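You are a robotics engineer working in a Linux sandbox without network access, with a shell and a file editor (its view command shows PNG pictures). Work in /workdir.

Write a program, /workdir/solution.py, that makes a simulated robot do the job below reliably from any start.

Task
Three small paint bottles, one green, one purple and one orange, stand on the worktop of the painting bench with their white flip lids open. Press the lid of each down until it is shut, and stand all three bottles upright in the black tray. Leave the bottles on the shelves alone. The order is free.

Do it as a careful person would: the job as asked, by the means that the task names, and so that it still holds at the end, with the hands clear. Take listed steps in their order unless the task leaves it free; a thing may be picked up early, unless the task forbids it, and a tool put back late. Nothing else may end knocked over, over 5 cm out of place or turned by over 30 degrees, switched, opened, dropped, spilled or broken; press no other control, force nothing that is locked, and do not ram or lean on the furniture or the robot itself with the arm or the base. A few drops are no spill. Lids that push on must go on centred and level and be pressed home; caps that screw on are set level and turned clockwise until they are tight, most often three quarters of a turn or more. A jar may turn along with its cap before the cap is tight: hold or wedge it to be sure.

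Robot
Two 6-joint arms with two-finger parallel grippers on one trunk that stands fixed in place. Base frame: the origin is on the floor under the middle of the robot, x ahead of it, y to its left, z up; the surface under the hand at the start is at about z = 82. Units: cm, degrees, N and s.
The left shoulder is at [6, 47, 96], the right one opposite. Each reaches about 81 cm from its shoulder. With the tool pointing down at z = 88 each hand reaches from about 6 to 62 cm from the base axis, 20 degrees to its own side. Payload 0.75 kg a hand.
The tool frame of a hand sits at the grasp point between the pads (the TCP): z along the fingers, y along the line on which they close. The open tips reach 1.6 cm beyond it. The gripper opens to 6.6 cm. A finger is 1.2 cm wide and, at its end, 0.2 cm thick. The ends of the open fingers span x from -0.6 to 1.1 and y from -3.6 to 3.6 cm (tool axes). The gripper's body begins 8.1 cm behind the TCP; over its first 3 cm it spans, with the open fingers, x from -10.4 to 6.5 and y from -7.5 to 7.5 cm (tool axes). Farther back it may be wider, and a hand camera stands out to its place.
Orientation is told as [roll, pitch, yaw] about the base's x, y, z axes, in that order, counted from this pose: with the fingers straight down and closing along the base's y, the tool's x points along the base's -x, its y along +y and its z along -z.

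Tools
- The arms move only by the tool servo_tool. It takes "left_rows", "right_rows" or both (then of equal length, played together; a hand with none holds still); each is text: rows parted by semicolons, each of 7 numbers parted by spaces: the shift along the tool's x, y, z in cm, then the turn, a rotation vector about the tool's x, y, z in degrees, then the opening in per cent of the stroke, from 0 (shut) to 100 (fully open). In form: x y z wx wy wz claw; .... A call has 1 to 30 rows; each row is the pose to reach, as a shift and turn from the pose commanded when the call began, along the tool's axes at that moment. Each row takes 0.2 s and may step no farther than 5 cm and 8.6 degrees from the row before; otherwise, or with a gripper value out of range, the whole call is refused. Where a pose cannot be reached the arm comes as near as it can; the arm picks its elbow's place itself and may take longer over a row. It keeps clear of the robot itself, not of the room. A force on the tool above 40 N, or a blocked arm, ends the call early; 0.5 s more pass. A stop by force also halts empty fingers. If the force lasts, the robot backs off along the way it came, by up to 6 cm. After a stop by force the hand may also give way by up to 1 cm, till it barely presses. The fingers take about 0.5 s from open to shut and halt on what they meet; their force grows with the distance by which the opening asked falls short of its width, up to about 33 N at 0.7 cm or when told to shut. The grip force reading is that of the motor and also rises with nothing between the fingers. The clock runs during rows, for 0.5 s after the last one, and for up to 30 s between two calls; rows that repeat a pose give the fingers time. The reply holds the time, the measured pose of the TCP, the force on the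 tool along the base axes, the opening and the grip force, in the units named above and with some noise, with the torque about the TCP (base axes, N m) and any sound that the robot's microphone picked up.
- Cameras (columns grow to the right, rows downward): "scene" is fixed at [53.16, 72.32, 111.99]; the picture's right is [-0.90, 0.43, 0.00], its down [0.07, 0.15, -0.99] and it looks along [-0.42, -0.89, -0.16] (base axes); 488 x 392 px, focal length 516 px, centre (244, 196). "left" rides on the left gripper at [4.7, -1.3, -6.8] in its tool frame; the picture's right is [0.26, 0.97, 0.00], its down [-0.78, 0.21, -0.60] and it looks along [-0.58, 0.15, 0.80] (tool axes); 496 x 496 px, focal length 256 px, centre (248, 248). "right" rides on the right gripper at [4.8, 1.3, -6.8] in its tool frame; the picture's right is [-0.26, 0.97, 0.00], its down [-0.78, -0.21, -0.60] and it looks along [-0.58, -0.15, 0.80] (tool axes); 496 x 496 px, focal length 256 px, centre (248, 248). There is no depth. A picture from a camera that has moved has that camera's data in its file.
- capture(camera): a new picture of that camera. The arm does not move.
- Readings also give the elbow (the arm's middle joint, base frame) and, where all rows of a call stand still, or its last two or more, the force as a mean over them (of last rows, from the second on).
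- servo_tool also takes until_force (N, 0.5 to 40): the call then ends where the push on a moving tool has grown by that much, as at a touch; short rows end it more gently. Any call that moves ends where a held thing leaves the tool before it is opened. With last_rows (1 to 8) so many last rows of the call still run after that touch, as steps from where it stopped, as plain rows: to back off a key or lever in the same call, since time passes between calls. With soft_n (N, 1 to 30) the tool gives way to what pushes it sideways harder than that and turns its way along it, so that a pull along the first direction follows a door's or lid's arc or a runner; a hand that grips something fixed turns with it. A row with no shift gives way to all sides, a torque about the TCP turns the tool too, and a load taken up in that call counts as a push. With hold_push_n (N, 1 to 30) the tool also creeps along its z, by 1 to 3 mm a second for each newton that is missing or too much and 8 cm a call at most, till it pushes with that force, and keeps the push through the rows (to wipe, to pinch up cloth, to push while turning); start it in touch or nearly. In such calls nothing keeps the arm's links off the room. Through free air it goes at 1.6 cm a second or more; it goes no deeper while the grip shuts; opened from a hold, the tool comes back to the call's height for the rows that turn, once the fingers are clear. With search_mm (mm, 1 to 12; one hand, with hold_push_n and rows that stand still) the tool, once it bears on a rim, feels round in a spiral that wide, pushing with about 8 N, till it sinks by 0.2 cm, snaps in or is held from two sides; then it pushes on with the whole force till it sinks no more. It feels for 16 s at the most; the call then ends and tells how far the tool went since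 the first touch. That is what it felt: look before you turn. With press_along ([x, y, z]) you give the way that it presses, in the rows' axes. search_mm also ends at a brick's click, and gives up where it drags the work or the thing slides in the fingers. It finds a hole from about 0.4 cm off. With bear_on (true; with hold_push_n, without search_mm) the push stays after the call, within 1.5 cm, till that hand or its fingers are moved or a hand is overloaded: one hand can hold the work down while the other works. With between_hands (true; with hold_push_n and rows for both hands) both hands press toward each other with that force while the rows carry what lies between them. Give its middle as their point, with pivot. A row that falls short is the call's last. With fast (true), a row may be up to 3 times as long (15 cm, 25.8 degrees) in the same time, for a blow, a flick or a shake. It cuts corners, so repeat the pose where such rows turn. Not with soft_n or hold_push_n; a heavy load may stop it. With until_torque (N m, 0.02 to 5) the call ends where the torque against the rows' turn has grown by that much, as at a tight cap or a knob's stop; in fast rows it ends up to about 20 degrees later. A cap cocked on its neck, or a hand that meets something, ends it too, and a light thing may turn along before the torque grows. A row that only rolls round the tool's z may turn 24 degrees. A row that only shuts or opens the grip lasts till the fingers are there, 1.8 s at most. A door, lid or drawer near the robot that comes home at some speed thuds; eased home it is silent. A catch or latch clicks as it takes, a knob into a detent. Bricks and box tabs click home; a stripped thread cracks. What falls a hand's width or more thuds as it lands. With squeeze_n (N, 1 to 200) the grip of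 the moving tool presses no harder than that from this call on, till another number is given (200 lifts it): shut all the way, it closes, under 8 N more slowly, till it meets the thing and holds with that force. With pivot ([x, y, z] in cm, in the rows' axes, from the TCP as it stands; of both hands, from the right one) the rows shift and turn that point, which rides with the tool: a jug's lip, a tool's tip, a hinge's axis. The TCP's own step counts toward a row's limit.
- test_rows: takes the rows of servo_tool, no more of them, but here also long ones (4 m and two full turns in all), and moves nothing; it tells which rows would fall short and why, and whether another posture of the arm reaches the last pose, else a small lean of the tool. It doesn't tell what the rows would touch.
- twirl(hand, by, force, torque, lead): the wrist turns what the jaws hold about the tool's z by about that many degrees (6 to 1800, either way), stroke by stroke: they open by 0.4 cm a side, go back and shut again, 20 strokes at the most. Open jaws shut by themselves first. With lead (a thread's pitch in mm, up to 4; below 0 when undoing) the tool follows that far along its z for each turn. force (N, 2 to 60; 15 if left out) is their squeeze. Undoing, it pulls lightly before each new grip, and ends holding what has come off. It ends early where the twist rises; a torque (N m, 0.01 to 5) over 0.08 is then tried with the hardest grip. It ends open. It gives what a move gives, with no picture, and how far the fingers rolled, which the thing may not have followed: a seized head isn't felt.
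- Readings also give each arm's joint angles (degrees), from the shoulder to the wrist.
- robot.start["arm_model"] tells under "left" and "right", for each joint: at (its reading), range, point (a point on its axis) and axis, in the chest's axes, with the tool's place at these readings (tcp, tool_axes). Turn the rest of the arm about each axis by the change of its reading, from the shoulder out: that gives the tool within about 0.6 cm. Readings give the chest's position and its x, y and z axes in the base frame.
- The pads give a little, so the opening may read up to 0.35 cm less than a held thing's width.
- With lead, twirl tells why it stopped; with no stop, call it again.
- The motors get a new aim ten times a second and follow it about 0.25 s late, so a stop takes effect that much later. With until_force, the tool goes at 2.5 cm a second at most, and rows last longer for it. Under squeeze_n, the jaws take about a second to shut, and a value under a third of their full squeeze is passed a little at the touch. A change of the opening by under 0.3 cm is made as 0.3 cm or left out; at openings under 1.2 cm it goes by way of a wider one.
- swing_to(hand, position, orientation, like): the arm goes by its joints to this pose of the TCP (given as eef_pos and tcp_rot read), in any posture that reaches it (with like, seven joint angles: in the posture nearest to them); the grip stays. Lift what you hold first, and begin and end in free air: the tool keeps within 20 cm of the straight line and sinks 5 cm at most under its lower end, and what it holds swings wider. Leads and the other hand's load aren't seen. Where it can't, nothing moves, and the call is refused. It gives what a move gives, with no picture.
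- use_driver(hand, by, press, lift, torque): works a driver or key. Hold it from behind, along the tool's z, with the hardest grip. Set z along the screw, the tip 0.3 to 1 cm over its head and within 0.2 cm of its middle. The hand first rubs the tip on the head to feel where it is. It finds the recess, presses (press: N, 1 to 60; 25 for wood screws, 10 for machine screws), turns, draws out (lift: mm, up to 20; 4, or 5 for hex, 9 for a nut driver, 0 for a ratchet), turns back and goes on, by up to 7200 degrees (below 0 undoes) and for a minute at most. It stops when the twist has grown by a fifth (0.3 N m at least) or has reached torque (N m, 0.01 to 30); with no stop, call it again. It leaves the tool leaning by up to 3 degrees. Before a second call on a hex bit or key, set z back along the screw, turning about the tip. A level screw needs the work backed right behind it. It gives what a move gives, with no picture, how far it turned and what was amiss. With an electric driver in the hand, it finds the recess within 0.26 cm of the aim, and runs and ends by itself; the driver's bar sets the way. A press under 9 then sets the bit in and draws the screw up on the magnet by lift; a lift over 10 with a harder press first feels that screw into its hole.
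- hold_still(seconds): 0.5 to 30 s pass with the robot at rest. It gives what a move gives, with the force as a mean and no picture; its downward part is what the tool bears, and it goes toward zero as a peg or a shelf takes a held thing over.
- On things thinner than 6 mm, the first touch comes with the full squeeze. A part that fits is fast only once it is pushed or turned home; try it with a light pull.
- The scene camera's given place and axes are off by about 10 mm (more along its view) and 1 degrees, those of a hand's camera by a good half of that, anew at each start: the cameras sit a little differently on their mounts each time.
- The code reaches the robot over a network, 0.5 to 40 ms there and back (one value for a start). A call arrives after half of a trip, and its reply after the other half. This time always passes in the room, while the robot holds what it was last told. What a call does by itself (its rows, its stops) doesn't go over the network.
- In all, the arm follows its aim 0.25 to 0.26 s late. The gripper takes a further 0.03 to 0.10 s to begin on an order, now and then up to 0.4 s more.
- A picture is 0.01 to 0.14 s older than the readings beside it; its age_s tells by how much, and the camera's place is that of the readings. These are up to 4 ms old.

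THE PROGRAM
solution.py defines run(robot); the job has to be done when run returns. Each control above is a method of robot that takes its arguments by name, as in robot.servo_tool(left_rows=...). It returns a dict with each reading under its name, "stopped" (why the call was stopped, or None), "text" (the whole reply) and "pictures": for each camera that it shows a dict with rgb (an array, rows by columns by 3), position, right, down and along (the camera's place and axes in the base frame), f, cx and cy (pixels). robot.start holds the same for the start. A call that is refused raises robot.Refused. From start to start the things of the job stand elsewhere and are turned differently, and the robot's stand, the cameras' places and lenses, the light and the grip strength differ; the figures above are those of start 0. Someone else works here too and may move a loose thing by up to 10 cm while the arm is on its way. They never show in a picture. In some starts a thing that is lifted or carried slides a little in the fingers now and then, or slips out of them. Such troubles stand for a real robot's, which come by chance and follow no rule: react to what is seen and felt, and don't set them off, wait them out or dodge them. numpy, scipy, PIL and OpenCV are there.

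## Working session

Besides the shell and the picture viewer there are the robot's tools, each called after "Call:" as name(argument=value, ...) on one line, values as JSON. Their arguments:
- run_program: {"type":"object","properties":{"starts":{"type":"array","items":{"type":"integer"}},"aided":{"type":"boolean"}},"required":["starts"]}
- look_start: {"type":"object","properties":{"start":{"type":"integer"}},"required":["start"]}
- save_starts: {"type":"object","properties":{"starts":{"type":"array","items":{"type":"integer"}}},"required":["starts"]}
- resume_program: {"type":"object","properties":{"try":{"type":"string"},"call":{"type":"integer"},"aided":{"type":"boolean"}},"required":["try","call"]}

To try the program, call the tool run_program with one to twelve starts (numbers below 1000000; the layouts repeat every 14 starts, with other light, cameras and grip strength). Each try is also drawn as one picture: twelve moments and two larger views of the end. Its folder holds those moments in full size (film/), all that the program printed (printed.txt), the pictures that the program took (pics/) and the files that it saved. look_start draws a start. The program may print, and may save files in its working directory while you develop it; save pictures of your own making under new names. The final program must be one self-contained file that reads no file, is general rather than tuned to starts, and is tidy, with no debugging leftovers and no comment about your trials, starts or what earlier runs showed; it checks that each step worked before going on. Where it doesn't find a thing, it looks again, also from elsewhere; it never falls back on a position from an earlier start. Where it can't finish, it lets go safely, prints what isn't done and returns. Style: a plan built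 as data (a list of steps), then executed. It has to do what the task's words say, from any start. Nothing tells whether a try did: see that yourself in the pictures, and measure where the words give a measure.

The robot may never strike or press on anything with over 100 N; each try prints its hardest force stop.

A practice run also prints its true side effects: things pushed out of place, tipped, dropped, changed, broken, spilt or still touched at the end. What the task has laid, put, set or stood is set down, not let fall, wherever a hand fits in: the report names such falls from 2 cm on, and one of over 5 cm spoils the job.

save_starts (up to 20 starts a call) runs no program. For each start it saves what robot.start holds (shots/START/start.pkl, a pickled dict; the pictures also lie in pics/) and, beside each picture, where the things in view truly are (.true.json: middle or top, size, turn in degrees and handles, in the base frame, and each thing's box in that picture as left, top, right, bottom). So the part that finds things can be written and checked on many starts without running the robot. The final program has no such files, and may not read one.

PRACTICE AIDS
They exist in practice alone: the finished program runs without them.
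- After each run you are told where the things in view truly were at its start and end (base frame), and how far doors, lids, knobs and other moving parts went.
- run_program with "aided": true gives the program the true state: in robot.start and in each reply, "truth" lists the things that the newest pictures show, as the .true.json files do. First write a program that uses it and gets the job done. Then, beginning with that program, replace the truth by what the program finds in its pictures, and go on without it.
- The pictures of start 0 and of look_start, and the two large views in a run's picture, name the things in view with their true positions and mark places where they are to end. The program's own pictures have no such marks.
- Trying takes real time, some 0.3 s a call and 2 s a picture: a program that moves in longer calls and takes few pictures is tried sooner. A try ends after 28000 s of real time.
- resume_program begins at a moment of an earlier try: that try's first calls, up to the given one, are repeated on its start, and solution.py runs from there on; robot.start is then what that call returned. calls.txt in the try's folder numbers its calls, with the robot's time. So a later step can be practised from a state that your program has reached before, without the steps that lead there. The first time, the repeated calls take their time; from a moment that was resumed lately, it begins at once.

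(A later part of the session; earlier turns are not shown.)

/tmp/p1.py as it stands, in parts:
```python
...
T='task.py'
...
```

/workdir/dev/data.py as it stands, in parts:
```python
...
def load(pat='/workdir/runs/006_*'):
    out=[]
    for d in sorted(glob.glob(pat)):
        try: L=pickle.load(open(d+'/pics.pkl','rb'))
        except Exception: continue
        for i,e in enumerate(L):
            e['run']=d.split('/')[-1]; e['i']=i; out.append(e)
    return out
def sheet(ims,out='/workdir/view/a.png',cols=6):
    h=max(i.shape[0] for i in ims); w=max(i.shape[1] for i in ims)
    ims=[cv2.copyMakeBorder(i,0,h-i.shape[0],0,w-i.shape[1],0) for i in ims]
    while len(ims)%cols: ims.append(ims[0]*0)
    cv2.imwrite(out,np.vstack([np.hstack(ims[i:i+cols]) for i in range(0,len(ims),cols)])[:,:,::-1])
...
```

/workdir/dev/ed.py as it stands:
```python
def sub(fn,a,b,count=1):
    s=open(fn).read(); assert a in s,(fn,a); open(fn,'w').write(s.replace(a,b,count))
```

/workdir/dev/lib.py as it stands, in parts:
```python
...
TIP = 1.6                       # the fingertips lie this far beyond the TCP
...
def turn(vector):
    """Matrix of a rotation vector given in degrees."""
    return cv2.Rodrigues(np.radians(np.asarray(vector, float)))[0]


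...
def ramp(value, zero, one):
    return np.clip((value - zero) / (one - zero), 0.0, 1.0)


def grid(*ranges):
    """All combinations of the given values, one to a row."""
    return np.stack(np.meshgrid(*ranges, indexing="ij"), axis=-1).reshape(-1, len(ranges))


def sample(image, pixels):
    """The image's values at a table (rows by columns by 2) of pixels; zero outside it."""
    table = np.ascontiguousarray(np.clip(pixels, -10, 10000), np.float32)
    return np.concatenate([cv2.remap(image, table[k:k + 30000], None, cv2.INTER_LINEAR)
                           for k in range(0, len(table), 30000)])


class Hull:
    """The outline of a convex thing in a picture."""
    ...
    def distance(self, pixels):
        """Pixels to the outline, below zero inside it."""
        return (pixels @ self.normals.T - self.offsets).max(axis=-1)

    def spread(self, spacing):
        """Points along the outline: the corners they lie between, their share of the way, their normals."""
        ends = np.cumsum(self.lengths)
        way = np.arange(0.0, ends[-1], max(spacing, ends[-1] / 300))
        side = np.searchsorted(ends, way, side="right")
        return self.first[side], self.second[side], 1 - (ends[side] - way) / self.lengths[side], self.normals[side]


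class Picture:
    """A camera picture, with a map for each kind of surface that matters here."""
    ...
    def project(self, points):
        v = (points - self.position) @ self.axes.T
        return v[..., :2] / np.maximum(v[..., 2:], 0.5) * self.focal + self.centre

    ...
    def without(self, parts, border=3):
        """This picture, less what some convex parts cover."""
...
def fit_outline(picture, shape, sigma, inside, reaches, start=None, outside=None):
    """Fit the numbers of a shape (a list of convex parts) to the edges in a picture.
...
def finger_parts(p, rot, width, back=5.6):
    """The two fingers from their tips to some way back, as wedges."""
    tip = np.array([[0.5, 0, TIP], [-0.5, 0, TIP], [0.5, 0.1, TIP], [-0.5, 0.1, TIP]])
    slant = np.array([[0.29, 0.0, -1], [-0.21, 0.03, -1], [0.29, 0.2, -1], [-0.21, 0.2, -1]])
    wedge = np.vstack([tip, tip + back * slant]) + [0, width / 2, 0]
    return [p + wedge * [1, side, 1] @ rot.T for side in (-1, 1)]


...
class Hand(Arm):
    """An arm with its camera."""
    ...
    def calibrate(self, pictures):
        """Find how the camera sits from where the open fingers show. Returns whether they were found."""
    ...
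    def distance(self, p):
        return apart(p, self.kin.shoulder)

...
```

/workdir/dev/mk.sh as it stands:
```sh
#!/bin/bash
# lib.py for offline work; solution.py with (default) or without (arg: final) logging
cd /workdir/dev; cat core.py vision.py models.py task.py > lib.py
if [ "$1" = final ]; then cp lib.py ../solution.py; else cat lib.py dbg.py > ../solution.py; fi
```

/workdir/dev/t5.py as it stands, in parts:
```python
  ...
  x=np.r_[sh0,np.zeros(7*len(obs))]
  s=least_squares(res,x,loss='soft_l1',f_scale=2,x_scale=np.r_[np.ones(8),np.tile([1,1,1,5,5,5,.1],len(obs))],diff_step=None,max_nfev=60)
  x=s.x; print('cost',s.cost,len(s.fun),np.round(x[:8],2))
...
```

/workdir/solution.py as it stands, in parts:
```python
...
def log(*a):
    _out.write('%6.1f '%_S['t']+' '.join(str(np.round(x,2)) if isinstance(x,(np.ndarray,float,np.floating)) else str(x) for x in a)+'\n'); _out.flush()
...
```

View /workdir/view/a.png

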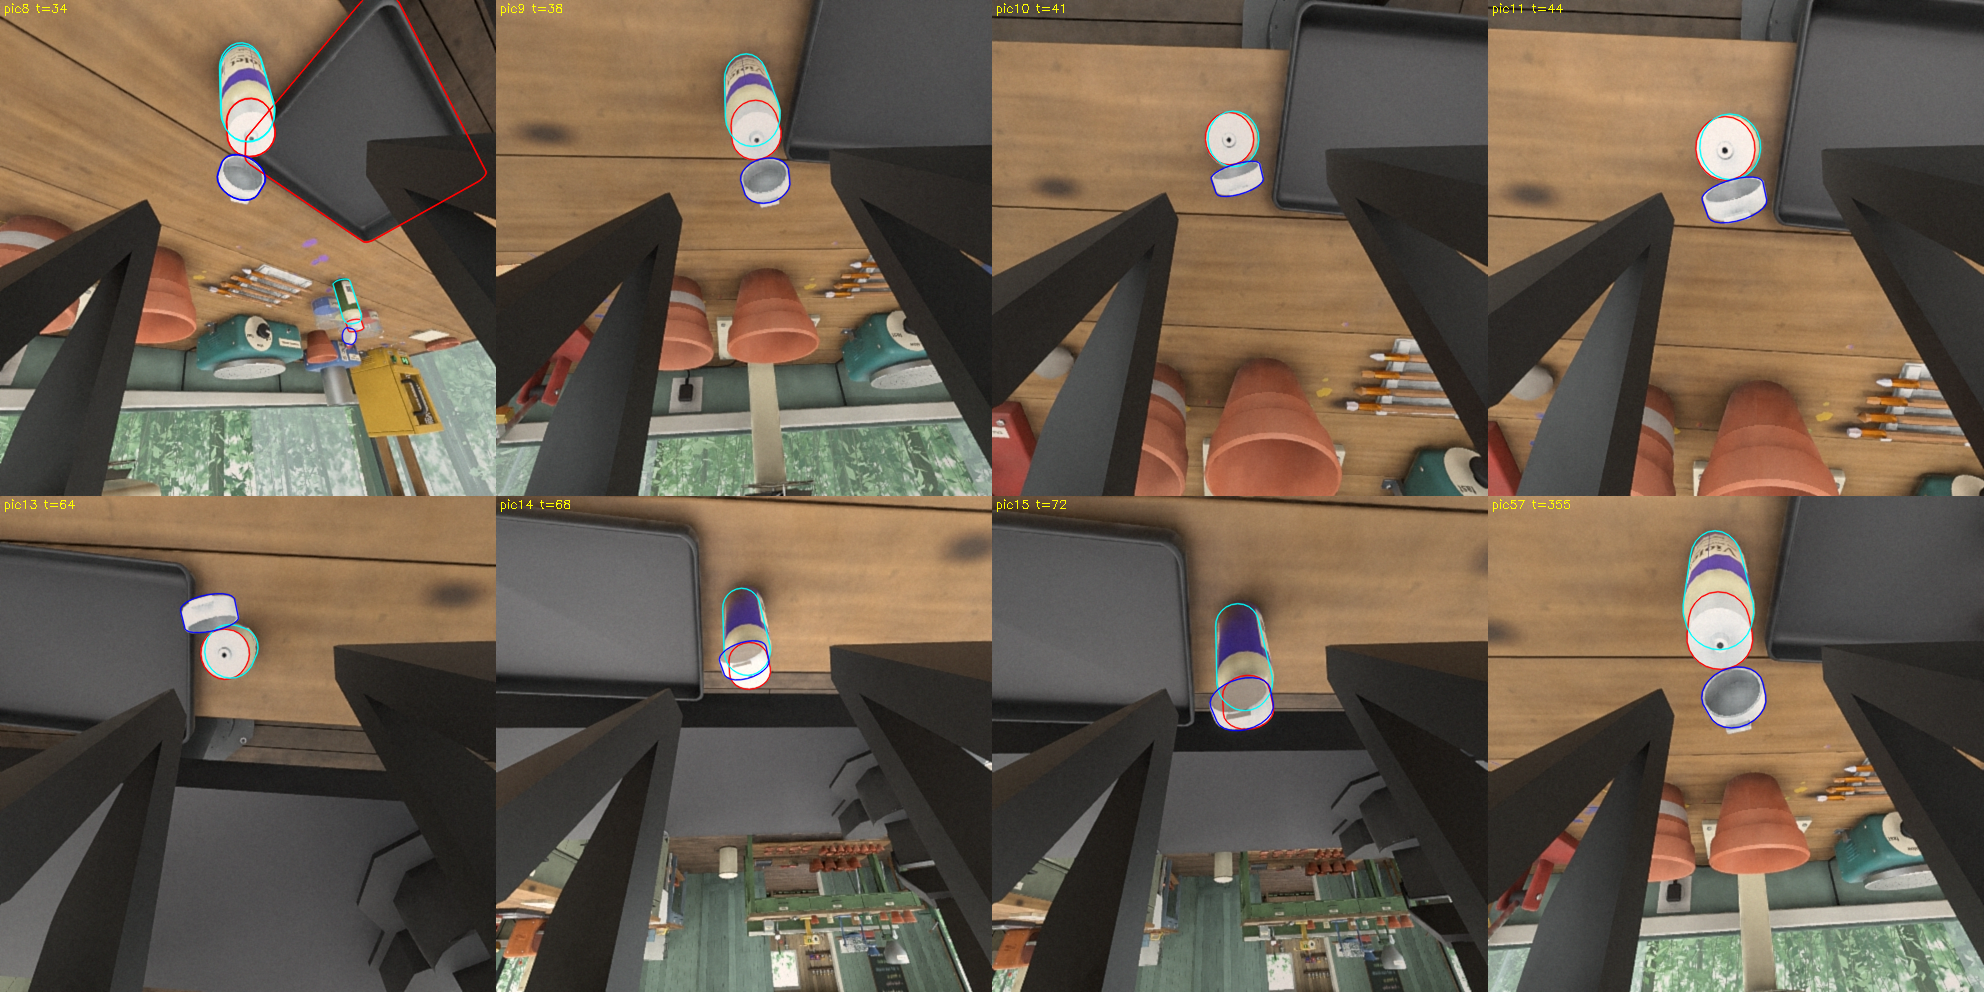

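```bash
cd /workdir/dev; cat > t27.py <<'E'
import sys,pickle,glob
from data import *
from lib import *
import lib
np.set_printoptions(suppress=True,linewidth=200,precision=2)
def calib(es,verbose=True,ims=None):
    pictures=[Picture(e['pic']) for e in es]; e=es[-1]
    picture = pictures[-1]
    picture.tone = np.max([other.tone for other in pictures], axis=0)
    dark = ramp(picture.tone[:, :, 0], math.log(125), math.log(100))
    fingers = finger_parts(e['p'], e['rot'], e['width'])
    picture.clear[:] = 0
    for finger in fingers:
        cv2.circle(picture.clear, np.int32(picture.project(finger[0])), 120, 1.0, -1)
    def shape(x):
        return [picture.position + ((finger - picture.position) @ picture.axes.T - x[:3]) @ turn(x[3:]).T @ picture.axes for finger in fingers]
    fits = [fit_outline(picture, shape, [0.4, 0.4, 1.0, 0.5, 0.5, 0.5], [dark, dark], (40, 25, 12, 6, 3, 3), start=[0, 0, depth, 0, 0, 0]) for depth in (-1.5, 0.0, 1.5)]
    if verbose:
        for x,f in fits: print(x,f.ravel())
    x, found = max(fits, key=lambda fit: fit[1][:, 1].sum())
    if ims is not None:
        im=np.uint8(np.clip(np.exp(picture.tone)-25,0,255)).copy()
        for xx,col in ((np.zeros(6),(0,255,0)),(x,(255,0,0))):
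            for part in shape(xx): cv2.polylines(im,[np.int32(cv2.convexHull(np.float32(picture.project(part)))*16)],True,col,1,cv2.LINE_AA,4)
        ims.append(im); ims.append(np.uint8(np.dstack([dark]*3)*255))
    return x,found
if __name__=='__main__':
    L=pickle.load(open('/workdir/runs/%s/pics.pkl'%sys.argv[1],'rb')); ims=[]
    es=[L[int(n)] for n in sys.argv[2:]]
    for k in range(2,len(es)+1): calib(es[:k],ims=ims); print()
    sheet([e['pic']['rgb'] for e in es]+ims[:2]+ims[-2:],cols=4)
E
python t27.py 018_start139 2 3 4 5; grep -h 'calibrate' ../runs/*/log.txt | awk '{print $3,$5}' | sort | uniq -c; grep -l 'calibrate.*False' ../runs/*/log.txt
```

```text
[ 0.42  0.05  0.16  0.15 -0.25 -0.04] [ 95.   30.7 103.    6.5]
[ 0.42  0.04  0.16  0.15 -0.25 -0.03] [ 95.    30.23 103.     6.87]
[-0.23  0.51  1.77  0.85 -0.16 -0.65] [85.   62.13 43.   41.21]

[ 0.35  0.16 -0.06  0.19 -0.23 -0.03] [100.    30.61 106.     7.19]
[ 0.31  0.1   0.12  0.16 -0.23 -0.07] [ 98.    30.81 105.     6.8 ]
[-0.37  0.52  1.8   0.96 -0.2  -0.62] [88.   67.71 42.   40.13]

[ 0.46  0.    0.28  0.11 -0.24 -0.03] [ 92.    30.5  104.     6.71]
[ 0.47  0.02  0.24  0.12 -0.24 -0.02] [ 93.    30.94 104.     6.73]
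[-0.17  0.51  1.75  0.94 -0.25 -0.55] [85.   66.23 44.   41.29]

      3 left False
     64 left True
      3 right False
     63 right True
../runs/011_start11/log.txt
../runs/012_start11/log.txt
../runs/014_start11/log.txt
../runs/018_start139/log.txt
```

View /workdir/view/a.png

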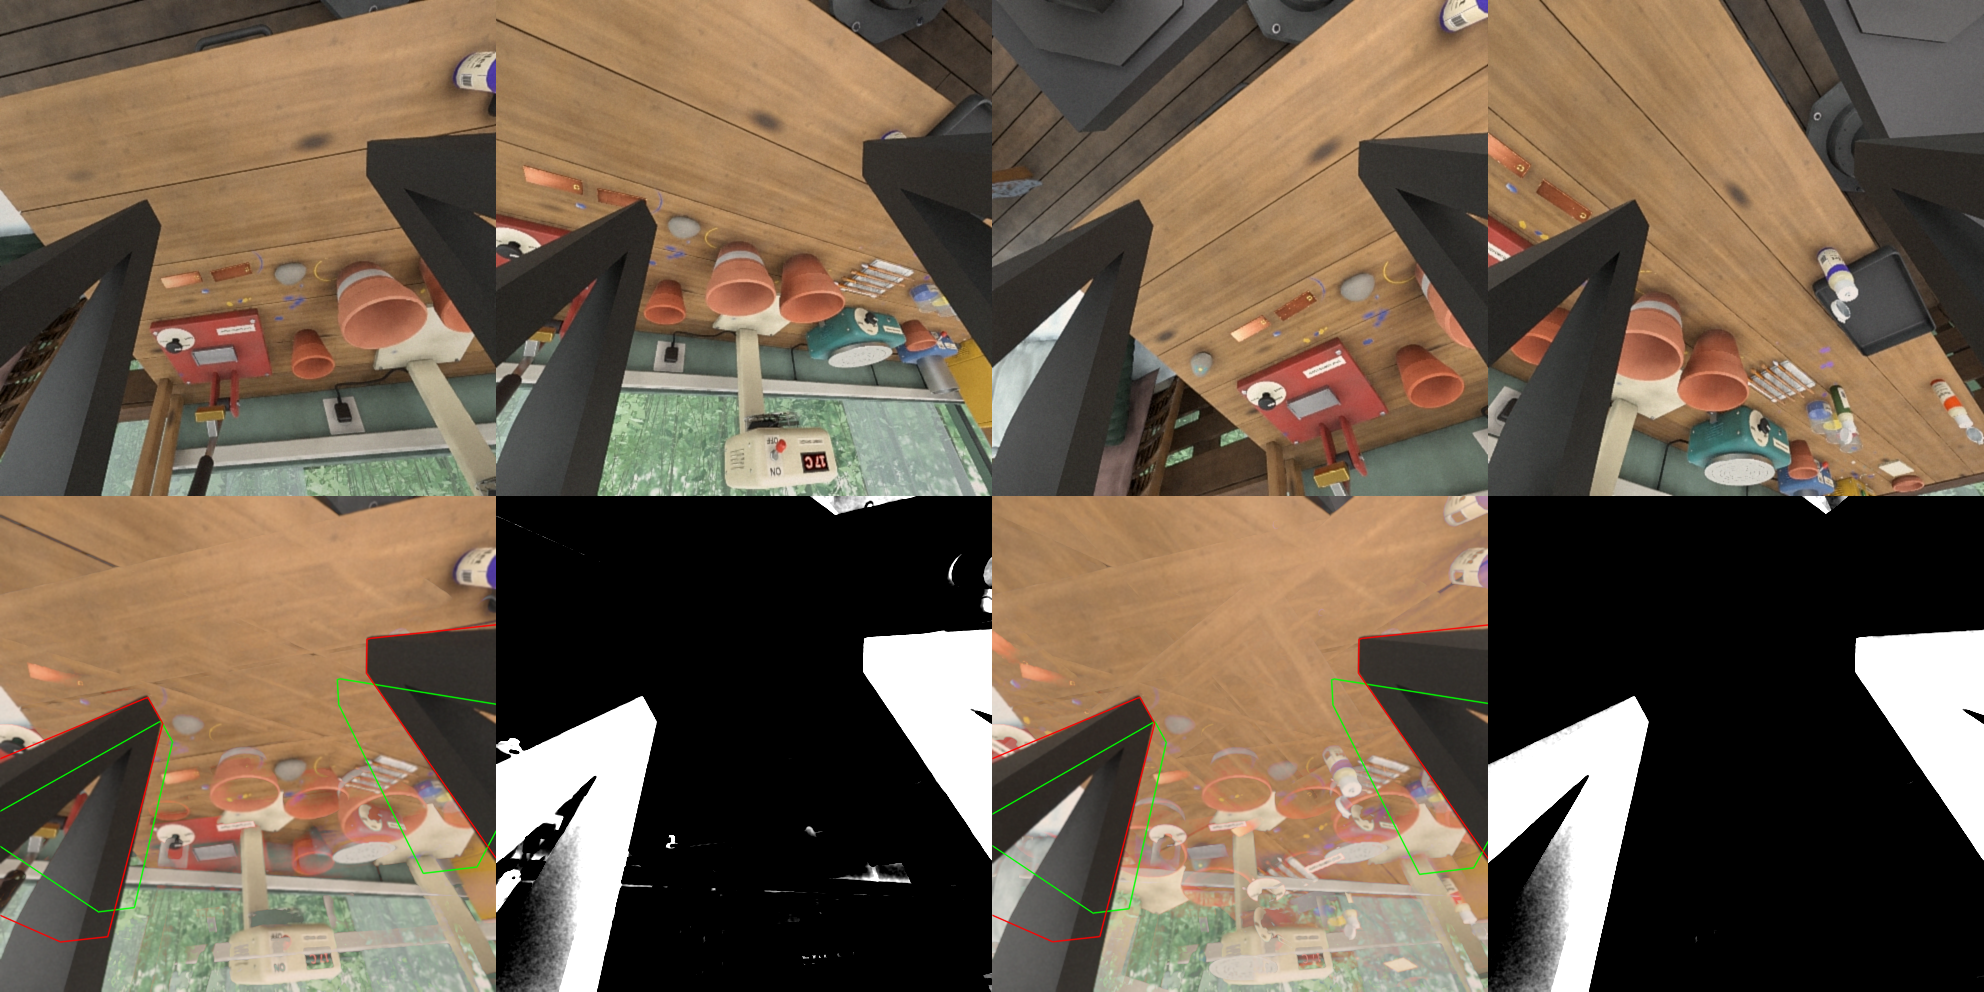

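```bash
cd /workdir/dev; cat > t28.py <<'E'
import pickle,glob,os
from t27 import *
D={}
for f in sorted(glob.glob('/workdir/runs/*/pics.pkl')):
    st=f.split('start')[1].split('/')[0]
    try: L=pickle.load(open(f,'rb'))
    except Exception as e: continue
    if not L or 'corr' not in L[0]: continue
    for side in ('left','right'):
        es=[e for e in L[:8] if e['side']==side and not np.any(e['corr']) and abs(e['p'][2]-110)<2 and abs(abs(e['p'][1])-45)<2]
        if len(es)>=2: D[(int(st),side)]=[{k:e[k] for k in ('pic','p','rot','width')} for e in es]
pickle.dump(D,open('/tmp/cal.pkl','wb'))
for k in sorted(D):
    x,f=calib(D[k][:2],False); print(k,len(D[k]),x,f.ravel(),f[:,1]/f[:,0],D[k][0]['pic']['f'])
E
python t28.py
```

```text
(0, 'left') 2 [0.22 0.22 0.97 0.86 0.52 0.21] [ 78.    78.   102.   100.54] [1.   0.99] 255.6
(0, 'right') 2 [ 0.23 -0.07  0.39 -0.62 -0.6  -0.91] [90.   85.47 99.   96.75] [0.95 0.98] 255.6
(1, 'left') 2 [0.32 0.27 0.75 0.61 0.3  0.7 ] [ 84.    83.47 104.   104.  ] [0.99 1.  ] 255.6
(1, 'right') 2 [ 0.39  0.08 -0.2  -0.75 -0.72 -1.14] [ 91.    90.67 104.   102.36] [1.   0.98] 255.6
(3, 'left') 2 [-0.25 -0.    0.3  -0.3   0.65 -0.3 ] [101.    98.8   92.    91.82] [0.98 1.  ] 255.6
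(3, 'right') 2 [ 0.02  0.28  0.29  0.9  -0.58 -0.54] [102. 101. 102. 102.] [0.99 1.  ] 255.6
(4, 'left') 2 [0.1  0.29 0.44 0.73 0.4  0.55] [ 99.    98.73 102.   102.  ] [1. 1.] 255.6
(4, 'right') 2 [-0.17  0.5  -0.41  0.48 -0.5  -0.22] [108.   108.   102.   101.23] [1.   0.99] 255.6
(5, 'left') 2 [-0.1   0.62 -0.48  0.67  0.61  0.69] [109.   108.46 105.   105.  ] [1. 1.] 255.6
(5, 'right') 2 [-0.24 -0.07 -0.01 -0.41 -0.26 -0.44] [96.   94.73 91.   89.32] [0.99 0.98] 255.6
(7, 'left') 2 [ 0.16 -0.12  0.62  0.41  0.3   0.27] [88.   87.2  97.   94.47] [0.99 0.97] 255.6
(7, 'right') 2 [-0.52  0.12 -0.65 -0.17 -0.28 -0.23] [103.   102.58  91.    90.99] [1. 1.] 255.6
(8, 'left') 2 [-0.2  -0.42  0.08 -0.79  0.35  0.61] [93.   77.61 85.   84.8 ] [0.83 1.  ] 255.6
(8, 'right') 2 [-0.02  0.31 -0.1   0.07 -0.43 -0.11] [102.   102.   101.   100.34] [1.   0.99] 255.6
(9, 'left') 2 [-0.11  0.24  1.02  0.72  0.65  0.21] [85.   84.   96.   95.99] [0.99 1.  ] 255.6
(9, 'right') 2 [-0.12  0.1  -0.47 -0.46 -0.5  -0.61] [98.   98.   97.   94.12] [1.   0.97] 255.6
(10, 'left') 2 [ 0.49  0.07  0.51 -0.04  0.05  0.44] [ 82.    81.   101.   100.83] [0.99 1.  ] 255.6
(10, 'right') 2 [-0.35  0.72  1.19  1.68 -0.34 -0.48] [112.   106.36  68.    68.  ] [0.95 1.  ] 255.6
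(11, 'left') 3 [ 0.08 -0.14 -0.77 -1.07  0.29  1.01] [94.   76.15 92.   92.  ] [0.81 1.  ] 255.6
(11, 'right') 2 [-0.21  0.23 -0.1   0.32 -0.32 -1.16] [103. 103.  98.  98.] [1. 1.] 255.6
(12, 'left') 2 [ 0.26  0.3  -0.24  0.16  0.54  0.04] [ 98.  97. 103. 103.] [0.99 1.  ] 255.6
(12, 'right') 2 [-0.05  0.55 -0.35  0.22 -0.7  -0.54] [105. 105. 104. 104.] [1. 1.] 255.6
(13, 'left') 2 [-0.27  0.08  1.74  0.47  0.51  0.36] [62.   62.   70.   66.89] [1.   0.96] 255.6
(13, 'right') 2 [ 0.03 -0.12 -0.15 -0.63 -0.58 -1.07] [93.   92.74 96.   93.82] [1.   0.98] 255.6
(100, 'left') 2 [-0.17 -0.08  0.55 -0.24  0.5   0.93] [99.   98.   90.   89.14] [0.99 0.99] 255.6
(100, 'right') 2 [ 0.45  0.14  0.16 -0.23 -0.81 -0.74] [ 93.    91.98 107.   107.  ] [0.99 1.  ] 255.6
(101, 'left') 2 [-0.25  0.33 -0.64 -0.46  0.75  0.82] [107. 106.  96.  96.] [0.99 1.  ] 255.6
(101, 'right') 2 [-0.22  0.63 -0.48  0.57 -0.66 -0.79] [109.   107.76 104.   103.92] [0.99 1.  ] 255.6
(102, 'left') 2 [-0.06 -0.16 -0.09 -0.5   0.33  0.89] [97.   94.27 91.   90.99] [0.97 1.  ] 255.6
(102, 'right') 2 [ 0.1  -0.03 -0.56 -0.77 -0.49 -1.06] [94.   94.   98.   94.13] [1.   0.96] 255.6
(103, 'left') 2 [ 0.18  0.33 -0.67  0.04  0.49  0.37] [102.   100.78 104.   104.  ] [0.99 1.  ] 255.6
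(103, 'right') 2 [-0.26  0.24 -0.34 -0.41 -0.15 -0.66] [103.   103.    97.    95.76] [1.   0.99] 255.6
(104, 'left') 2 [-0.25  0.3  -0.99 -0.68  0.77  1.43] [107.   106.    96.    95.98] [0.99 1.  ] 255.6
(104, 'right') 2 [-0.46  0.01  0.04 -0.21 -0.26 -0.29] [99.   99.   89.   87.98] [1.   0.99] 255.6
(105, 'left') 2 [-0.12  0.66 -0.87  0.35  0.79  1.43] [112.   111.27 105.   104.68] [0.99 1.  ] 255.6
(105, 'right') 2 [-0.23  0.36  0.18  0.03 -0.57 -0.38] [104.   103.94  97.    97.  ] [1. 1.] 255.6
(106, 'left') 2 [-0.26  0.03 -0.25 -0.56  0.59  0.71] [102.   100.55  92.    91.71] [0.99 1.  ] 255.6
(106, 'right') 2 [-0.09  0.48 -0.52  0.17 -0.67 -0.74] [105. 105. 104. 104.] [1. 1.] 255.6
(107, 'left') 2 [ 0.47  0.17 -0.13 -0.23  0.17  0.29] [ 92.    90.88 102.   102.  ] [0.99 1.  ] 255.6
(107, 'right') 2 [-0.08 -0.14  0.57 -0.5  -0.31 -1.28] [93.   92.96 91.   89.93] [1.   0.99] 255.6
(108, 'left') 2 [-0.21  0.22  0.31  0.52  0.59  1.19] [106.   105.74  96.    94.68] [1.   0.99] 255.6
(108, 'right') 2 [-0.17  0.   -0.65 -0.32 -0.33  0.06] [99.   99.   95.   93.42] [1.   0.98] 255.6
(109, 'left') 2 [0.17 0.56 0.45 1.03 0.63 1.03] [101. 101. 106. 106.] [1. 1.] 255.6
(109, 'right') 2 [ 0.11  0.21  0.53  0.21 -0.47 -0.34] [98. 98. 99. 99.] [1. 1.] 255.6
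(110, 'left') 2 [ 0.06  0.07 -0.11 -0.35  0.3   0.4 ] [98.   96.64 97.   97.  ] [0.99 1.  ] 255.6
(110, 'right') 2 [-0.08 -0.21 -0.07 -0.32 -0.39 -0.33] [93.   93.   93.   91.11] [1.   0.98] 255.6
(111, 'left') 2 [ 0.18  0.38 -0.3   0.16  0.68  0.72] [102.   101.32 103.   103.  ] [0.99 1.  ] 255.6
(111, 'right') 2 [-0.13  0.36 -0.26  0.02 -0.73 -0.55] [103. 103. 101. 101.] [1. 1.] 255.6
(112, 'left') 2 [-0.26  0.07  0.39  0.18  0.65  0.56] [103.   102.34  93.    85.66] [0.99 0.92] 255.6
(112, 'right') 2 [ 0.35  0.5   0.44  0.99 -1.05 -0.62] [ 98.    98.   110.   109.93] [1. 1.] 255.6
(113, 'left') 2 [ 0.3  -0.09 -0.41 -0.5   0.29  0.93] [92.   90.37 95.   94.89] [0.98 1.  ] 255.6
(113, 'right') 2 [ 0.06  0.75 -0.74  0.57 -0.76 -1.47] [108. 107. 110. 110.] [0.99 1.  ] 255.6
(114, 'left') 2 [0.61 0.33 1.69 0.96 0.21 0.3 ] [42. 42. 95. 95.] [1. 1.] 255.6
(114, 'right') 2 [ 0.02  0.04 -0.54 -0.65 -0.59 -1.12] [95.   95.   99.   96.08] [1.   0.97] 255.6
(115, 'left') 2 [ 0.15 -0.16  0.68 -0.18  0.29  0.84] [85.   83.76 93.   92.77] [0.99 1.  ] 255.6
(115, 'right') 2 [ 0.21  0.24  1.21  0.64 -0.39 -0.97] [89.   88.27 75.   74.78] [0.99 1.  ] 255.6
(117, 'left') 2 [-0.18  0.26 -0.17 -0.06  0.83  1.12] [106. 105.  97.  97.] [0.99 1.  ] 255.6
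(117, 'right') 2 [-0.47  0.13  0.56  0.32 -0.45 -0.22] [104.    98.59  85.    84.63] [0.95 1.  ] 255.6
(119, 'left') 2 [-0.35  0.32 -1.58 -0.31  0.85  0.86] [123.   100.76  98.    98.  ] [0.82 1.  ] 255.6
(119, 'right') 2 [-0.06  0.3   1.33  0.73 -0.27 -0.75] [95. 95. 65. 65.] [1. 1.] 255.6
(125, 'left') 2 [ 0.1   0.2  -0.06  0.33  0.24  0.72] [100.    99.17 100.   100.  ] [0.99 1.  ] 255.6
(125, 'right') 2 [-0.03 -0.13  0.35 -0.46 -0.36 -1.02] [93.   92.1  94.   92.63] [0.99 0.99] 255.6
(126, 'left') 2 [ 0.4   0.25 -0.27  0.    0.56  1.17] [ 96.    95.07 102.   102.  ] [0.99 1.  ] 255.6
(126, 'right') 2 [-0.26  0.16 -1.1  -0.59 -0.03 -0.19] [102.   102.    95.    93.69] [1.   0.99] 255.6
(127, 'left') 2 [0.39 0.41 0.41 0.68 0.53 0.54] [ 94.    93.38 106.   106.  ] [0.99 1.  ] 255.6
(127, 'right') 2 [ 0.65  0.67  0.49  1.27 -1.37 -0.5 ] [ 96.    90.4  117.   116.99] [0.94 1.  ] 255.6
(128, 'left') 2 [ 0.12 -0.07  0.93  0.23  0.34  0.23] [77.   74.04 95.   93.48] [0.96 0.98] 255.6
(128, 'right') 2 [-0.35  0.33  0.05 -0.06 -0.11 -0.49] [106.  106.   95.   94.2] [1.   0.99] 255.6
(129, 'left') 2 [0.07 0.29 0.84 0.81 0.63 0.81] [ 88.    87.87 100.    98.33] [1.   0.98] 255.6
(129, 'right') 2 [ 0.35  0.06  0.01 -0.3  -0.64 -0.71] [ 93.    87.73 103.   103.  ] [0.94 1.  ] 255.6
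(130, 'left') 2 [0.4  0.14 0.81 0.4  0.35 0.67] [ 79.    78.95 101.   100.44] [1.   0.99] 255.6
(130, 'right') 2 [-0.37  0.57 -0.25  1.1  -0.08 -0.01] [113. 113.  98.  98.] [1. 1.] 255.6
(131, 'left') 2 [ 0.05 -0.1   0.05 -0.63  0.28  0.44] [95.   90.11 93.   93.  ] [0.95 1.  ] 255.6
(131, 'right') 2 [-0.04  0.67 -0.05  0.77 -0.7  -0.83] [107.   106.69 106.   106.  ] [1. 1.] 255.6
(132, 'left') 2 [ 0.09 -0.13  1.04  0.16  0.39  0.01] [75.   74.   94.   90.68] [0.99 0.96] 255.6
(132, 'right') 2 [ 0.61  0.22  0.79 -0.1  -0.97 -0.5 ] [ 85.    73.71 109.   108.51] [0.87 1.  ] 255.6
(133, 'left') 2 [ 0.25  0.74 -0.25  0.99  0.83  0.7 ] [105.  105.  110.  109.7] [1. 1.] 255.6
(133, 'right') 2 [ 0.12  0.44  0.16  0.32 -0.69 -1.2 ] [100.    99.45 106.   105.89] [0.99 1.  ] 255.6
(134, 'left') 2 [ 0.12 -0.28  1.1  -0.34  0.13 -0.28] [69.   65.46 89.   87.25] [0.95 0.98] 255.6
(134, 'right') 2 [ 0.16  0.45 -0.07  0.36 -0.59 -0.82] [102. 102. 107. 107.] [1. 1.] 255.6
(135, 'left') 2 [-0.18  0.01  0.79  0.51  0.58  0.18] [93.   92.   93.   87.85] [0.99 0.94] 255.6
(135, 'right') 2 [-0.25 -0.15 -0.82 -0.81 -0.19 -0.54] [95.   95.   91.   84.48] [1.   0.93] 255.6
(136, 'left') 2 [-0.11  0.27  0.79  0.69  0.81  0.14] [94.   93.77 97.   95.84] [1.   0.99] 255.6
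(136, 'right') 2 [ 0.1   0.22 -0.11 -0.12 -0.72 -0.5 ] [ 98.   97.9 103.  101.9] [1.   0.99] 255.6
(137, 'left') 2 [-0.13  0.21  0.77  0.1   0.77  0.87] [96.   95.27 95.   93.7 ] [0.99 0.99] 255.6
(137, 'right') 2 [-0.23  0.47 -0.45  0.63 -0.21 -0.8 ] [109. 109. 101. 101.] [1. 1.] 255.6
(138, 'left') 2 [-0.11  0.52 -0.53  0.51  0.68  0.71] [110.   109.33 103.   103.  ] [0.99 1.  ] 255.6
(138, 'right') 2 [ 0.16 -0.05 -0.34 -0.6  -0.49 -1.19] [92.   92.   99.   98.05] [1.   0.99] 255.6
(139, 'left') 2 [ 0.15  0.16 -0.28 -0.08  0.27  0.9 ] [99.   97.92 99.   99.  ] [0.99 1.  ] 255.6
(139, 'right') 4 [-0.23  0.51  1.77  0.85 -0.16 -0.65] [85.   62.13 43.   41.21] [0.73 0.96] 255.6
```

```bash
cd /workdir/dev; cat > t29.py <<'E'
import pickle,time
from data import *
from lib import *
np.set_printoptions(suppress=True,linewidth=200,precision=2)
D=pickle.load(open('/tmp/cal.pkl','rb'))
def calib(es,off=np.zeros(6),R=120,reaches=(30, 20, 12, 6, 6, 4, 3, 3),sig=[0.4, 0.4, 1.0, 0.7, 0.7, 0.7]):
    pictures=[Picture(e['pic'],off) for e in es]; e=es[-1]
    picture = pictures[-1]
    picture.tone = np.max([other.tone for other in pictures], axis=0)
    dark = ramp(picture.tone[:, :, 0], math.log(125), math.log(100))
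    fingers = finger_parts(e['p'], e['rot'], e['width'])
    picture.clear[:] = 0
    for finger in fingers:
        cv2.circle(picture.clear, np.int32(picture.project(finger[0])), R, 1.0, -1)
    def shape(x):
        return [picture.position + ((finger - picture.position) @ picture.axes.T - x[:3]) @ turn(x[3:]).T @ picture.axes for finger in fingers]
    fits = [fit_outline(picture, shape, sig, [dark, dark], reaches, start=s) for s in grid([-0.4,0.4],[-0.3,0.6],np.arange(-2.0,2.1),[0],[0],[0])]
    x, found = max(fits, key=lambda fit: fit[1][:, 1].sum())
    n=sum(np.linalg.norm(f[0][:3]-x[:3])<0.2 for f in fits)
    return x,found,n
if __name__=='__main__':
  for k in [(139,'right'),(119,'left'),(11,'left'),(8,'left'),(132,'right'),(114,'left'),(13,'left'),(10,'right'),(127,'right'),(113,'right'),(0,'left')]:
    for sig in ([0.4, 0.4, 1.0, 0.5, 0.5, 0.5],[0.4, 0.4, 1.0, 1,1,1]):
        t=time.time(); x,f,n=calib(D[k][:2],sig=sig); print(k,x,f.ravel(),f[:,1]/f[:,0],n,'%.1f'%(time.time()-t))
E
python t29.py
```

```text
(139, 'right') [-0.23  0.51  1.77  0.85 -0.15 -0.64] [85.   62.05 43.   41.18] [0.73 0.96] 9 1.2
(139, 'right') [-0.33  0.35  1.76  2.33 -0.94 -0.86] [86.  86.  44.  43.7] [1.   0.99] 7 1.2
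(119, 'left') [-0.35  0.32 -1.58 -0.31  0.85  0.86] [123.   100.68  98.    98.  ] [0.82 1.  ] 17 1.0
(119, 'left') [-0.23  0.35 -1.6  -0.46  1.5   0.82] [124.   102.49  98.    98.  ] [0.83 1.  ] 15 1.1
(11, 'left') [ 0.08 -0.14 -0.77 -1.07  0.29  1.01] [94.  76.1 92.  92. ] [0.81 1.  ] 17 0.8
(11, 'left') [ 0.22 -0.04 -0.79 -1.8   1.    0.86] [94.   91.52 92.   92.  ] [0.97 1.  ] 17 1.1
(8, 'left') [-0.2  -0.42  0.08 -0.78  0.34  0.62] [93.   77.32 85.   84.82] [0.83 1.  ] 18 1.2
(8, 'left') [-0.05 -0.33  0.06 -1.48  1.15  0.35] [92.   87.94 85.   84.91] [0.96 1.  ] 18 1.0
(132, 'right') [ 0.61  0.22  0.79 -0.1  -0.97 -0.49] [ 85.    73.68 109.   108.53] [0.87 1.  ] 17 1.2
(132, 'right') [ 0.43  0.23  0.73  0.04 -2.1  -0.64] [ 85.    83.32 110.   109.38] [0.98 0.99] 17 1.2
(114, 'left') [0.61 0.33 1.69 0.96 0.21 0.3 ] [42. 42. 95. 95.] [1. 1.] 12 1.1
(114, 'left') [0.62 0.29 1.69 1.38 0.31 0.31] [42. 42. 95. 95.] [1. 1.] 10 1.1
(13, 'left') [-0.28  0.08  1.74  0.5   0.45  0.35] [65.   65.   72.   68.03] [1.   0.94] 15 1.1
(13, 'left') [-0.18  0.06  1.72  0.83  1.11  0.52] [63.   62.51 70.   69.95] [0.99 1.  ] 14 1.2
(10, 'right') [-0.35  0.72  1.19  1.66 -0.33 -0.48] [111.   105.32  68.    68.  ] [0.95 1.  ] 7 1.0
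(10, 'right') [-0.39  0.62  1.19  2.52 -0.65 -0.6 ] [112.   111.79  68.    67.9 ] [1. 1.] 7 0.7
(127, 'right') [ 0.65  0.67  0.5   1.27 -1.37 -0.5 ] [ 96.    90.26 117.   116.96] [0.94 1.  ] 8 0.7
(127, 'right') [ 0.52  0.66  0.46  1.51 -2.2  -0.73] [ 96.    92.54 118.   118.  ] [0.96 1.  ] 8 0.7
(113, 'right') [ 0.06  0.75 -0.74  0.57 -0.76 -1.47] [108.   107.76 110.   110.  ] [1. 1.] 16 0.7
(113, 'right') [ 0.01  0.74 -0.74  0.68 -1.09 -1.58] [108.   108.   111.   110.98] [1. 1.] 16 0.9
(0, 'left') [0.22 0.22 0.97 0.86 0.52 0.21] [ 78.    77.98 102.   100.58] [1.   0.99] 19 1.0
(0, 'left') [0.29 0.19 0.96 1.21 1.02 0.29] [ 80.    79.19 101.   101.  ] [0.99 1.  ] 18 1.0
```

```bash
cd /workdir/dev; cat > t30.py <<'E'
import pickle,time
from t29 import *
from scipy.optimize import least_squares
from scipy.sparse import lil_matrix
S=[]
for k in sorted(D):
    es=D[k][:2]; x,f,n=calib(es,sig=[0.4,0.4,1,1.2,1.2,1.2])
    e=es[-1]; P=Picture(e['pic'],x); tone=np.max([Picture(q['pic']).tone for q in es],axis=0)
    lin=np.exp(tone[:,:,0]).astype(np.float32)
    pts=[]
    for finger in finger_parts(e['p'],e['rot'],e['width']):
        c=P.project(finger); h=Hull(c); a,b,s,nn=h.spread(3.0); p=c[a]+s[:,None]*(c[b]-c[a])
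        ok=(np.linalg.norm(p-c[0],axis=1)<150)&(p.min(1)>8)&(p.max(1)<487)&(np.linalg.norm(p[:,None]-c[None],axis=2).min(1)>4)
        p,nn=p[ok],nn[ok]; st=np.arange(-6,6.01,.25); prof=sample(lin,p[:,None]+st[:,None]*nn[:,None])
        lo,hi=prof[:,:6].mean(1),prof[:,-6:].mean(1); good=(hi-lo>50)&(lo<110)&(prof[:,-10:].std(1)<6)
        frac=((prof-lo[:,None])/(hi-lo+1e-6)[:,None]).clip(0,1); pos=6.125-frac.sum(1)*.25
        pts.append((p+pos[:,None]*nn)[good])
    P0=Picture(e['pic'])
    S.append(dict(k=k,x=x,pts=pts,pos=e['rot'].T@(P0.position-e['p']),axes=P0.axes@e['rot'],w=e['width'],f=P0.focal,c=P0.centre))
pickle.dump(S,open('/tmp/calS.pkl','wb'))
E
python t30.py
cat > t31.py <<'E'
import pickle
from lib import *
from scipy.optimize import least_squares
from scipy.sparse import lil_matrix
np.set_printoptions(suppress=True,linewidth=200,precision=3)
S=pickle.load(open('/tmp/calS.pkl','rb'))
g0=np.array([0.5,-0.5,0.1,0.29,-0.21,0.0,0.03,0.2,0.2,0.0,1.6])
gs=np.array([.2,.2,.1,.1,.1,.05,.05,.1,.1,.1,.1])
def wedge(g,w):
    tip=np.array([[g[0],0,g[10]],[g[1],0,g[10]],[g[0],g[2],g[10]],[g[1],g[2],g[10]]])
    sl=np.array([[g[3],g[5],-1],[g[4],g[6],-1],[g[3],g[7],-1],[g[4],g[8],-1]])
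    W=np.vstack([tip,tip+5.6*sl])+[0,w/2+g[9],0]
    return [W*[1,s,1] for s in (-1,1)]
sig=np.array([.3,.3,.7,.35,.35,.35])
def res1(s,x,g):
    pos=s['pos']+x[:3]@s['axes']; ax=turn(x[3:])@s['axes']; r=[]
    for W,p in zip(wedge(g,6.6),s['pts']):
        v=(W-pos)@ax.T; px=v[:,:2]/np.maximum(v[:,2:],.5)*s['f']+s['c']
        r.append(Hull(px).distance(p)/1.5)
    return np.concatenate(r+[x/sig])
for free in (False,True):
    def res(z):
        g=g0+z[:11]*free
        return np.concatenate([res1(s,z[11+6*i:17+6*i],g) for i,s in enumerate(S)]+[z[:11]/gs])
    z=np.concatenate([np.zeros(11)]+[s['x'] for s in S]); n=[len(res1(s,s['x'],g0)) for s in S]
    J=lil_matrix((sum(n)+11,len(z))); J[:,:11]=1; o=0
    for i,m in enumerate(n): J[o:o+m,11+6*i:17+6*i]=1; o+=m
    r=least_squares(res,z,jac_sparsity=J,diff_step=None,x_scale='jac',loss='soft_l1',max_nfev=40,jac='3-point',method='trf')
    X=r.x[11:].reshape(-1,6); L=np.array([s['k'][1]=='left' for s in S])
    print('free',free,'cost',r.cost,'g',g0+r.x[:11]*free); print(' left mean',X[L].mean(0),'sd',X[L].std(0)); print(' right mean',X[~L].mean(0),'sd',X[~L].std(0)); print(np.corrcoef(X[L].T)); print(np.corrcoef(X[~L].T))
    print('rms px',np.sqrt(np.mean(np.concatenate([res1(s,X[i],g0+r.x[:11]*free)[:-6] for i,s in enumerate(S)])**2))*1.5)
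E
sed -i "s/diff_step=None/diff_step=None/" t31.py; sed -i 's/r.append(Hull(px).distance(p)\/1.5)/r.append(Hull(px).distance(p)\/1.5)/' t31.py; time python t31.py
```

```text
free False cost 853.7224579622346 g [ 0.5  -0.5   0.1   0.29 -0.21  0.    0.03  0.2   0.2   0.    1.6 ]
 left mean [0.113 0.181 0.147 0.197 0.864 0.688] sd [0.208 0.23  0.704 0.718 0.406 0.418]
 right mean [-0.091  0.262 -0.033  0.124 -0.831 -0.717] sd [0.245 0.24  0.594 0.83  0.495 0.381]
[[ 1.    -0.017  0.296  0.155 -0.738 -0.272]
 [-0.017  1.    -0.347  0.525  0.019  0.367]
 [ 0.296 -0.347  1.     0.504 -0.105 -0.446]
 [ 0.155  0.525  0.504  1.    -0.035 -0.009]
 [-0.738  0.019 -0.105 -0.035  1.     0.151]
 [-0.272  0.367 -0.446 -0.009  0.151  1.   ]]
[[ 1.     0.069  0.187  0.07  -0.672 -0.496]
 [ 0.069  1.     0.058  0.712  0.027  0.01 ]
 [ 0.187  0.058  1.     0.618 -0.189 -0.175]
 [ 0.07   0.712  0.618  1.     0.016  0.019]
 [-0.672  0.027 -0.189  0.016  1.     0.318]
 [-0.496  0.01  -0.175  0.019  0.318  1.   ]]
rms px 0.34671220215605747
free True cost 350.3865835765321 g [ 0.754 -0.17   0.237  0.217 -0.352  0.     0.095  0.399  0.2   -0.113  1.462]
 left mean [ 0.022 -0.024  0.243  0.036 -0.011  0.037] sd [0.246 0.292 0.686 0.299 0.172 0.385]
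 right mean [ 0.003  0.051  0.069 -0.004  0.061 -0.05 ] sd [0.284 0.33  0.576 0.286 0.243 0.342]
[[ 1.     0.028  0.308  0.008 -0.427  0.019]
 [ 0.028  1.    -0.136  0.391 -0.022  0.289]
 [ 0.308 -0.136  1.     0.229  0.041 -0.317]
 [ 0.008  0.391  0.229  1.     0.139  0.141]
 [-0.427 -0.022  0.041  0.139  1.    -0.075]
 [ 0.019  0.289 -0.317  0.141 -0.075  1.   ]]
[[ 1.     0.118  0.185 -0.117 -0.343 -0.197]
 [ 0.118  1.     0.219  0.525  0.213 -0.034]
 [ 0.185  0.219  1.     0.28  -0.176 -0.219]
 [-0.117  0.525  0.28   1.     0.13   0.316]
 [-0.343  0.213 -0.176  0.13   1.    -0.005]
 [-0.197 -0.034 -0.219  0.316 -0.005  1.   ]]
rms px 0.23657290404752807
real	0m43.269s
user	0m50.345s
sys	0m0.256s
```

```bash
cd /workdir/dev; sed -i 's/^gs=.*/gs=np.array([.2,.2,.1,.1,.1,.001,.05,.1,.1,.001,.001])/; s/for free in (False,True)/for free in (True,)/; s/max_nfev=40/max_nfev=80/' t31.py; time python t31.py
```

```text
free True cost 353.17344101305764 g [ 0.698 -0.259  0.245  0.217 -0.352  0.     0.094  0.399  0.2   -0.     1.6  ]
 left mean [ 0.002 -0.008  0.071  0.038 -0.008  0.039] sd [0.255 0.302 0.71  0.3   0.172 0.385]
 right mean [ 0.025  0.068 -0.108 -0.002  0.058 -0.051] sd [0.294 0.341 0.596 0.287 0.244 0.342]
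[[ 1.     0.026  0.308  0.009 -0.435  0.019]
 [ 0.026  1.    -0.136  0.394 -0.024  0.29 ]
 [ 0.308 -0.136  1.     0.23   0.04  -0.318]
 [ 0.009  0.394  0.23   1.     0.138  0.142]
 [-0.435 -0.024  0.04   0.138  1.    -0.076]
 [ 0.019  0.29  -0.318  0.142 -0.076  1.   ]]
[[ 1.     0.119  0.184 -0.114 -0.35  -0.195]
 [ 0.119  1.     0.219  0.526  0.214 -0.037]
 [ 0.184  0.219  1.     0.281 -0.176 -0.221]
 [-0.114  0.526  0.281  1.     0.132  0.315]
 [-0.35   0.214 -0.176  0.132  1.    -0.003]
 [-0.195 -0.037 -0.221  0.315 -0.003  1.   ]]
rms px 0.236577018199346
real	0m12.806s
user	0m14.828s
sys	0m0.200s
```

```bash
cd /workdir/dev; cp lib.py /tmp/lib_old.py; python - <<'E'
from ed import sub
sub('models.py','''    tip = np.array([[0.5, 0, TIP], [-0.5, 0, TIP], [0.5, 0.1, TIP], [-0.5, 0.1, TIP]])
    slant = np.array([[0.29, 0.0, -1], [-0.21, 0.03, -1], [0.29, 0.2, -1], [-0.21, 0.2, -1]])
''','''    tip = np.array([[0.48, 0, TIP], [-0.48, 0, TIP], [0.48, 0.24, TIP], [-0.48, 0.24, TIP]])
    slant = np.array([[0.217, 0.0, -1], [-0.352, 0.094, -1], [0.217, 0.4, -1], [-0.352, 0.2, -1]])
''')
sub('task.py','''        fits = [fit_outline(picture, shape, [0.4, 0.4, 1.0, 0.5, 0.5, 0.5], [dark, dark], (40, 25, 12, 6, 3, 3),
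                            start=[0, 0, depth, 0, 0, 0]) for depth in (-1.5, 0.0, 1.5)]
        correction, found = max(fits, key=lambda fit: fit[1][:, 1].sum())
        if (found[:, 1] > 0.8 * found[:, 0] + 1).all():
            self.correction = correction
        return self.correction.any()
''','''        fits = [fit_outline(picture, shape, [0.5, 0.5, 1.2, 0.5, 0.5, 0.5], [dark, dark], (30, 20, 12, 6, 4, 3, 3), start)
                for start in grid([-0.4, 0.4], [-0.3, 0.6], np.arange(-2.0, 2.1), [0], [0], [0])]
        correction, found = max(fits, key=lambda fit: fit[1][:, 1].sum())
        support = (found[:, 1] / (found[:, 0] + 1)).min()
        if support > 0.5:
            self.correction = correction
        return support > 0.85
''')
E
./mk.sh; cat > t32.py <<'E'
import pickle,sys,types
sys.path.insert(0,'/tmp')
import lib,lib_old
from lib import *
from data import *
np.set_printoptions(suppress=True,linewidth=200,precision=2)
D=pickle.load(open('/tmp/cal.pkl','rb')); R=[]; C=[]; ims=[]
for k in sorted(D):
    es=D[k][:2]; e=es[-1]; out=[]
    for m in (lib_old,lib):
        h=types.SimpleNamespace(p=e['p'],rot=e['rot'],width=e['width'],correction=np.zeros(6))
        ok=m.Hand.calibrate(h,[m.Picture(q['pic']) for q in es]); out.append((ok,h.correction))
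    Po,Pn=[Picture(e['pic'],c) for _,c in out]
    pts=e['p']+np.array([[0,0,1.0],[0,0,3],[0,0,6],[-3,0,20]])@e['rot'].T
    cam=(pts-Po.position)@Po.axes.T; d=(Pn.position+cam@Pn.axes-pts)@e['rot']
    if not out[1][0] or not out[0][0]: print(k,out)
    else: R.append(d*[1,1 if k[1]=='left' else -1,1]); C.append(out[1][1])
    if k in[(139,'right'),(119,'left'),(114,'left'),(11,'left')]:
        Pm=Pn.without(finger_parts(e['p'],e['rot'],e['width'],back=7.5)); ims.append(np.uint8(e['pic']['rgb']*np.dstack([np.ones_like(Pm.clear),Pm.clear,Pm.clear])+np.dstack([60*(1-Pm.clear)*(e['pic']['rgb'][:,:,0]<190),0*Pm.clear,0*Pm.clear])))
print(np.mean(R,0)); print(np.std(R,0)); print(np.abs(R).max(0)); print(np.mean(C,0),np.std(C,0)); sheet(ims,cols=4)
E
python t32.py
```

```text
(11, 'left') [(np.False_, array([0., 0., 0., 0., 0., 0.])), (np.True_, array([ 0.04, -0.3 , -0.74, -0.62,  0.08,  0.29]))]
(139, 'right') [(np.False_, array([0., 0., 0., 0., 0., 0.])), (np.True_, array([-0.19,  0.6 ,  1.8 ,  0.45, -0.07, -0.33]))]
[[ 0.   -0.02  0.04]
 [ 0.01  0.01  0.04]
 [ 0.02  0.04  0.04]
 [ 0.08  0.21  0.05]]
[[0.01 0.01 0.02]
 [0.01 0.01 0.02]
 [0.03 0.01 0.02]
 [0.13 0.06 0.01]]
[[0.04 0.05 0.12]
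 [0.03 0.03 0.11]
 [0.08 0.07 0.11]
 [0.37 0.32 0.08]]
[ 0.02  0.18  0.13  0.07  0.02 -0.02] [0.28 0.32 0.63 0.23 0.18 0.36]
```

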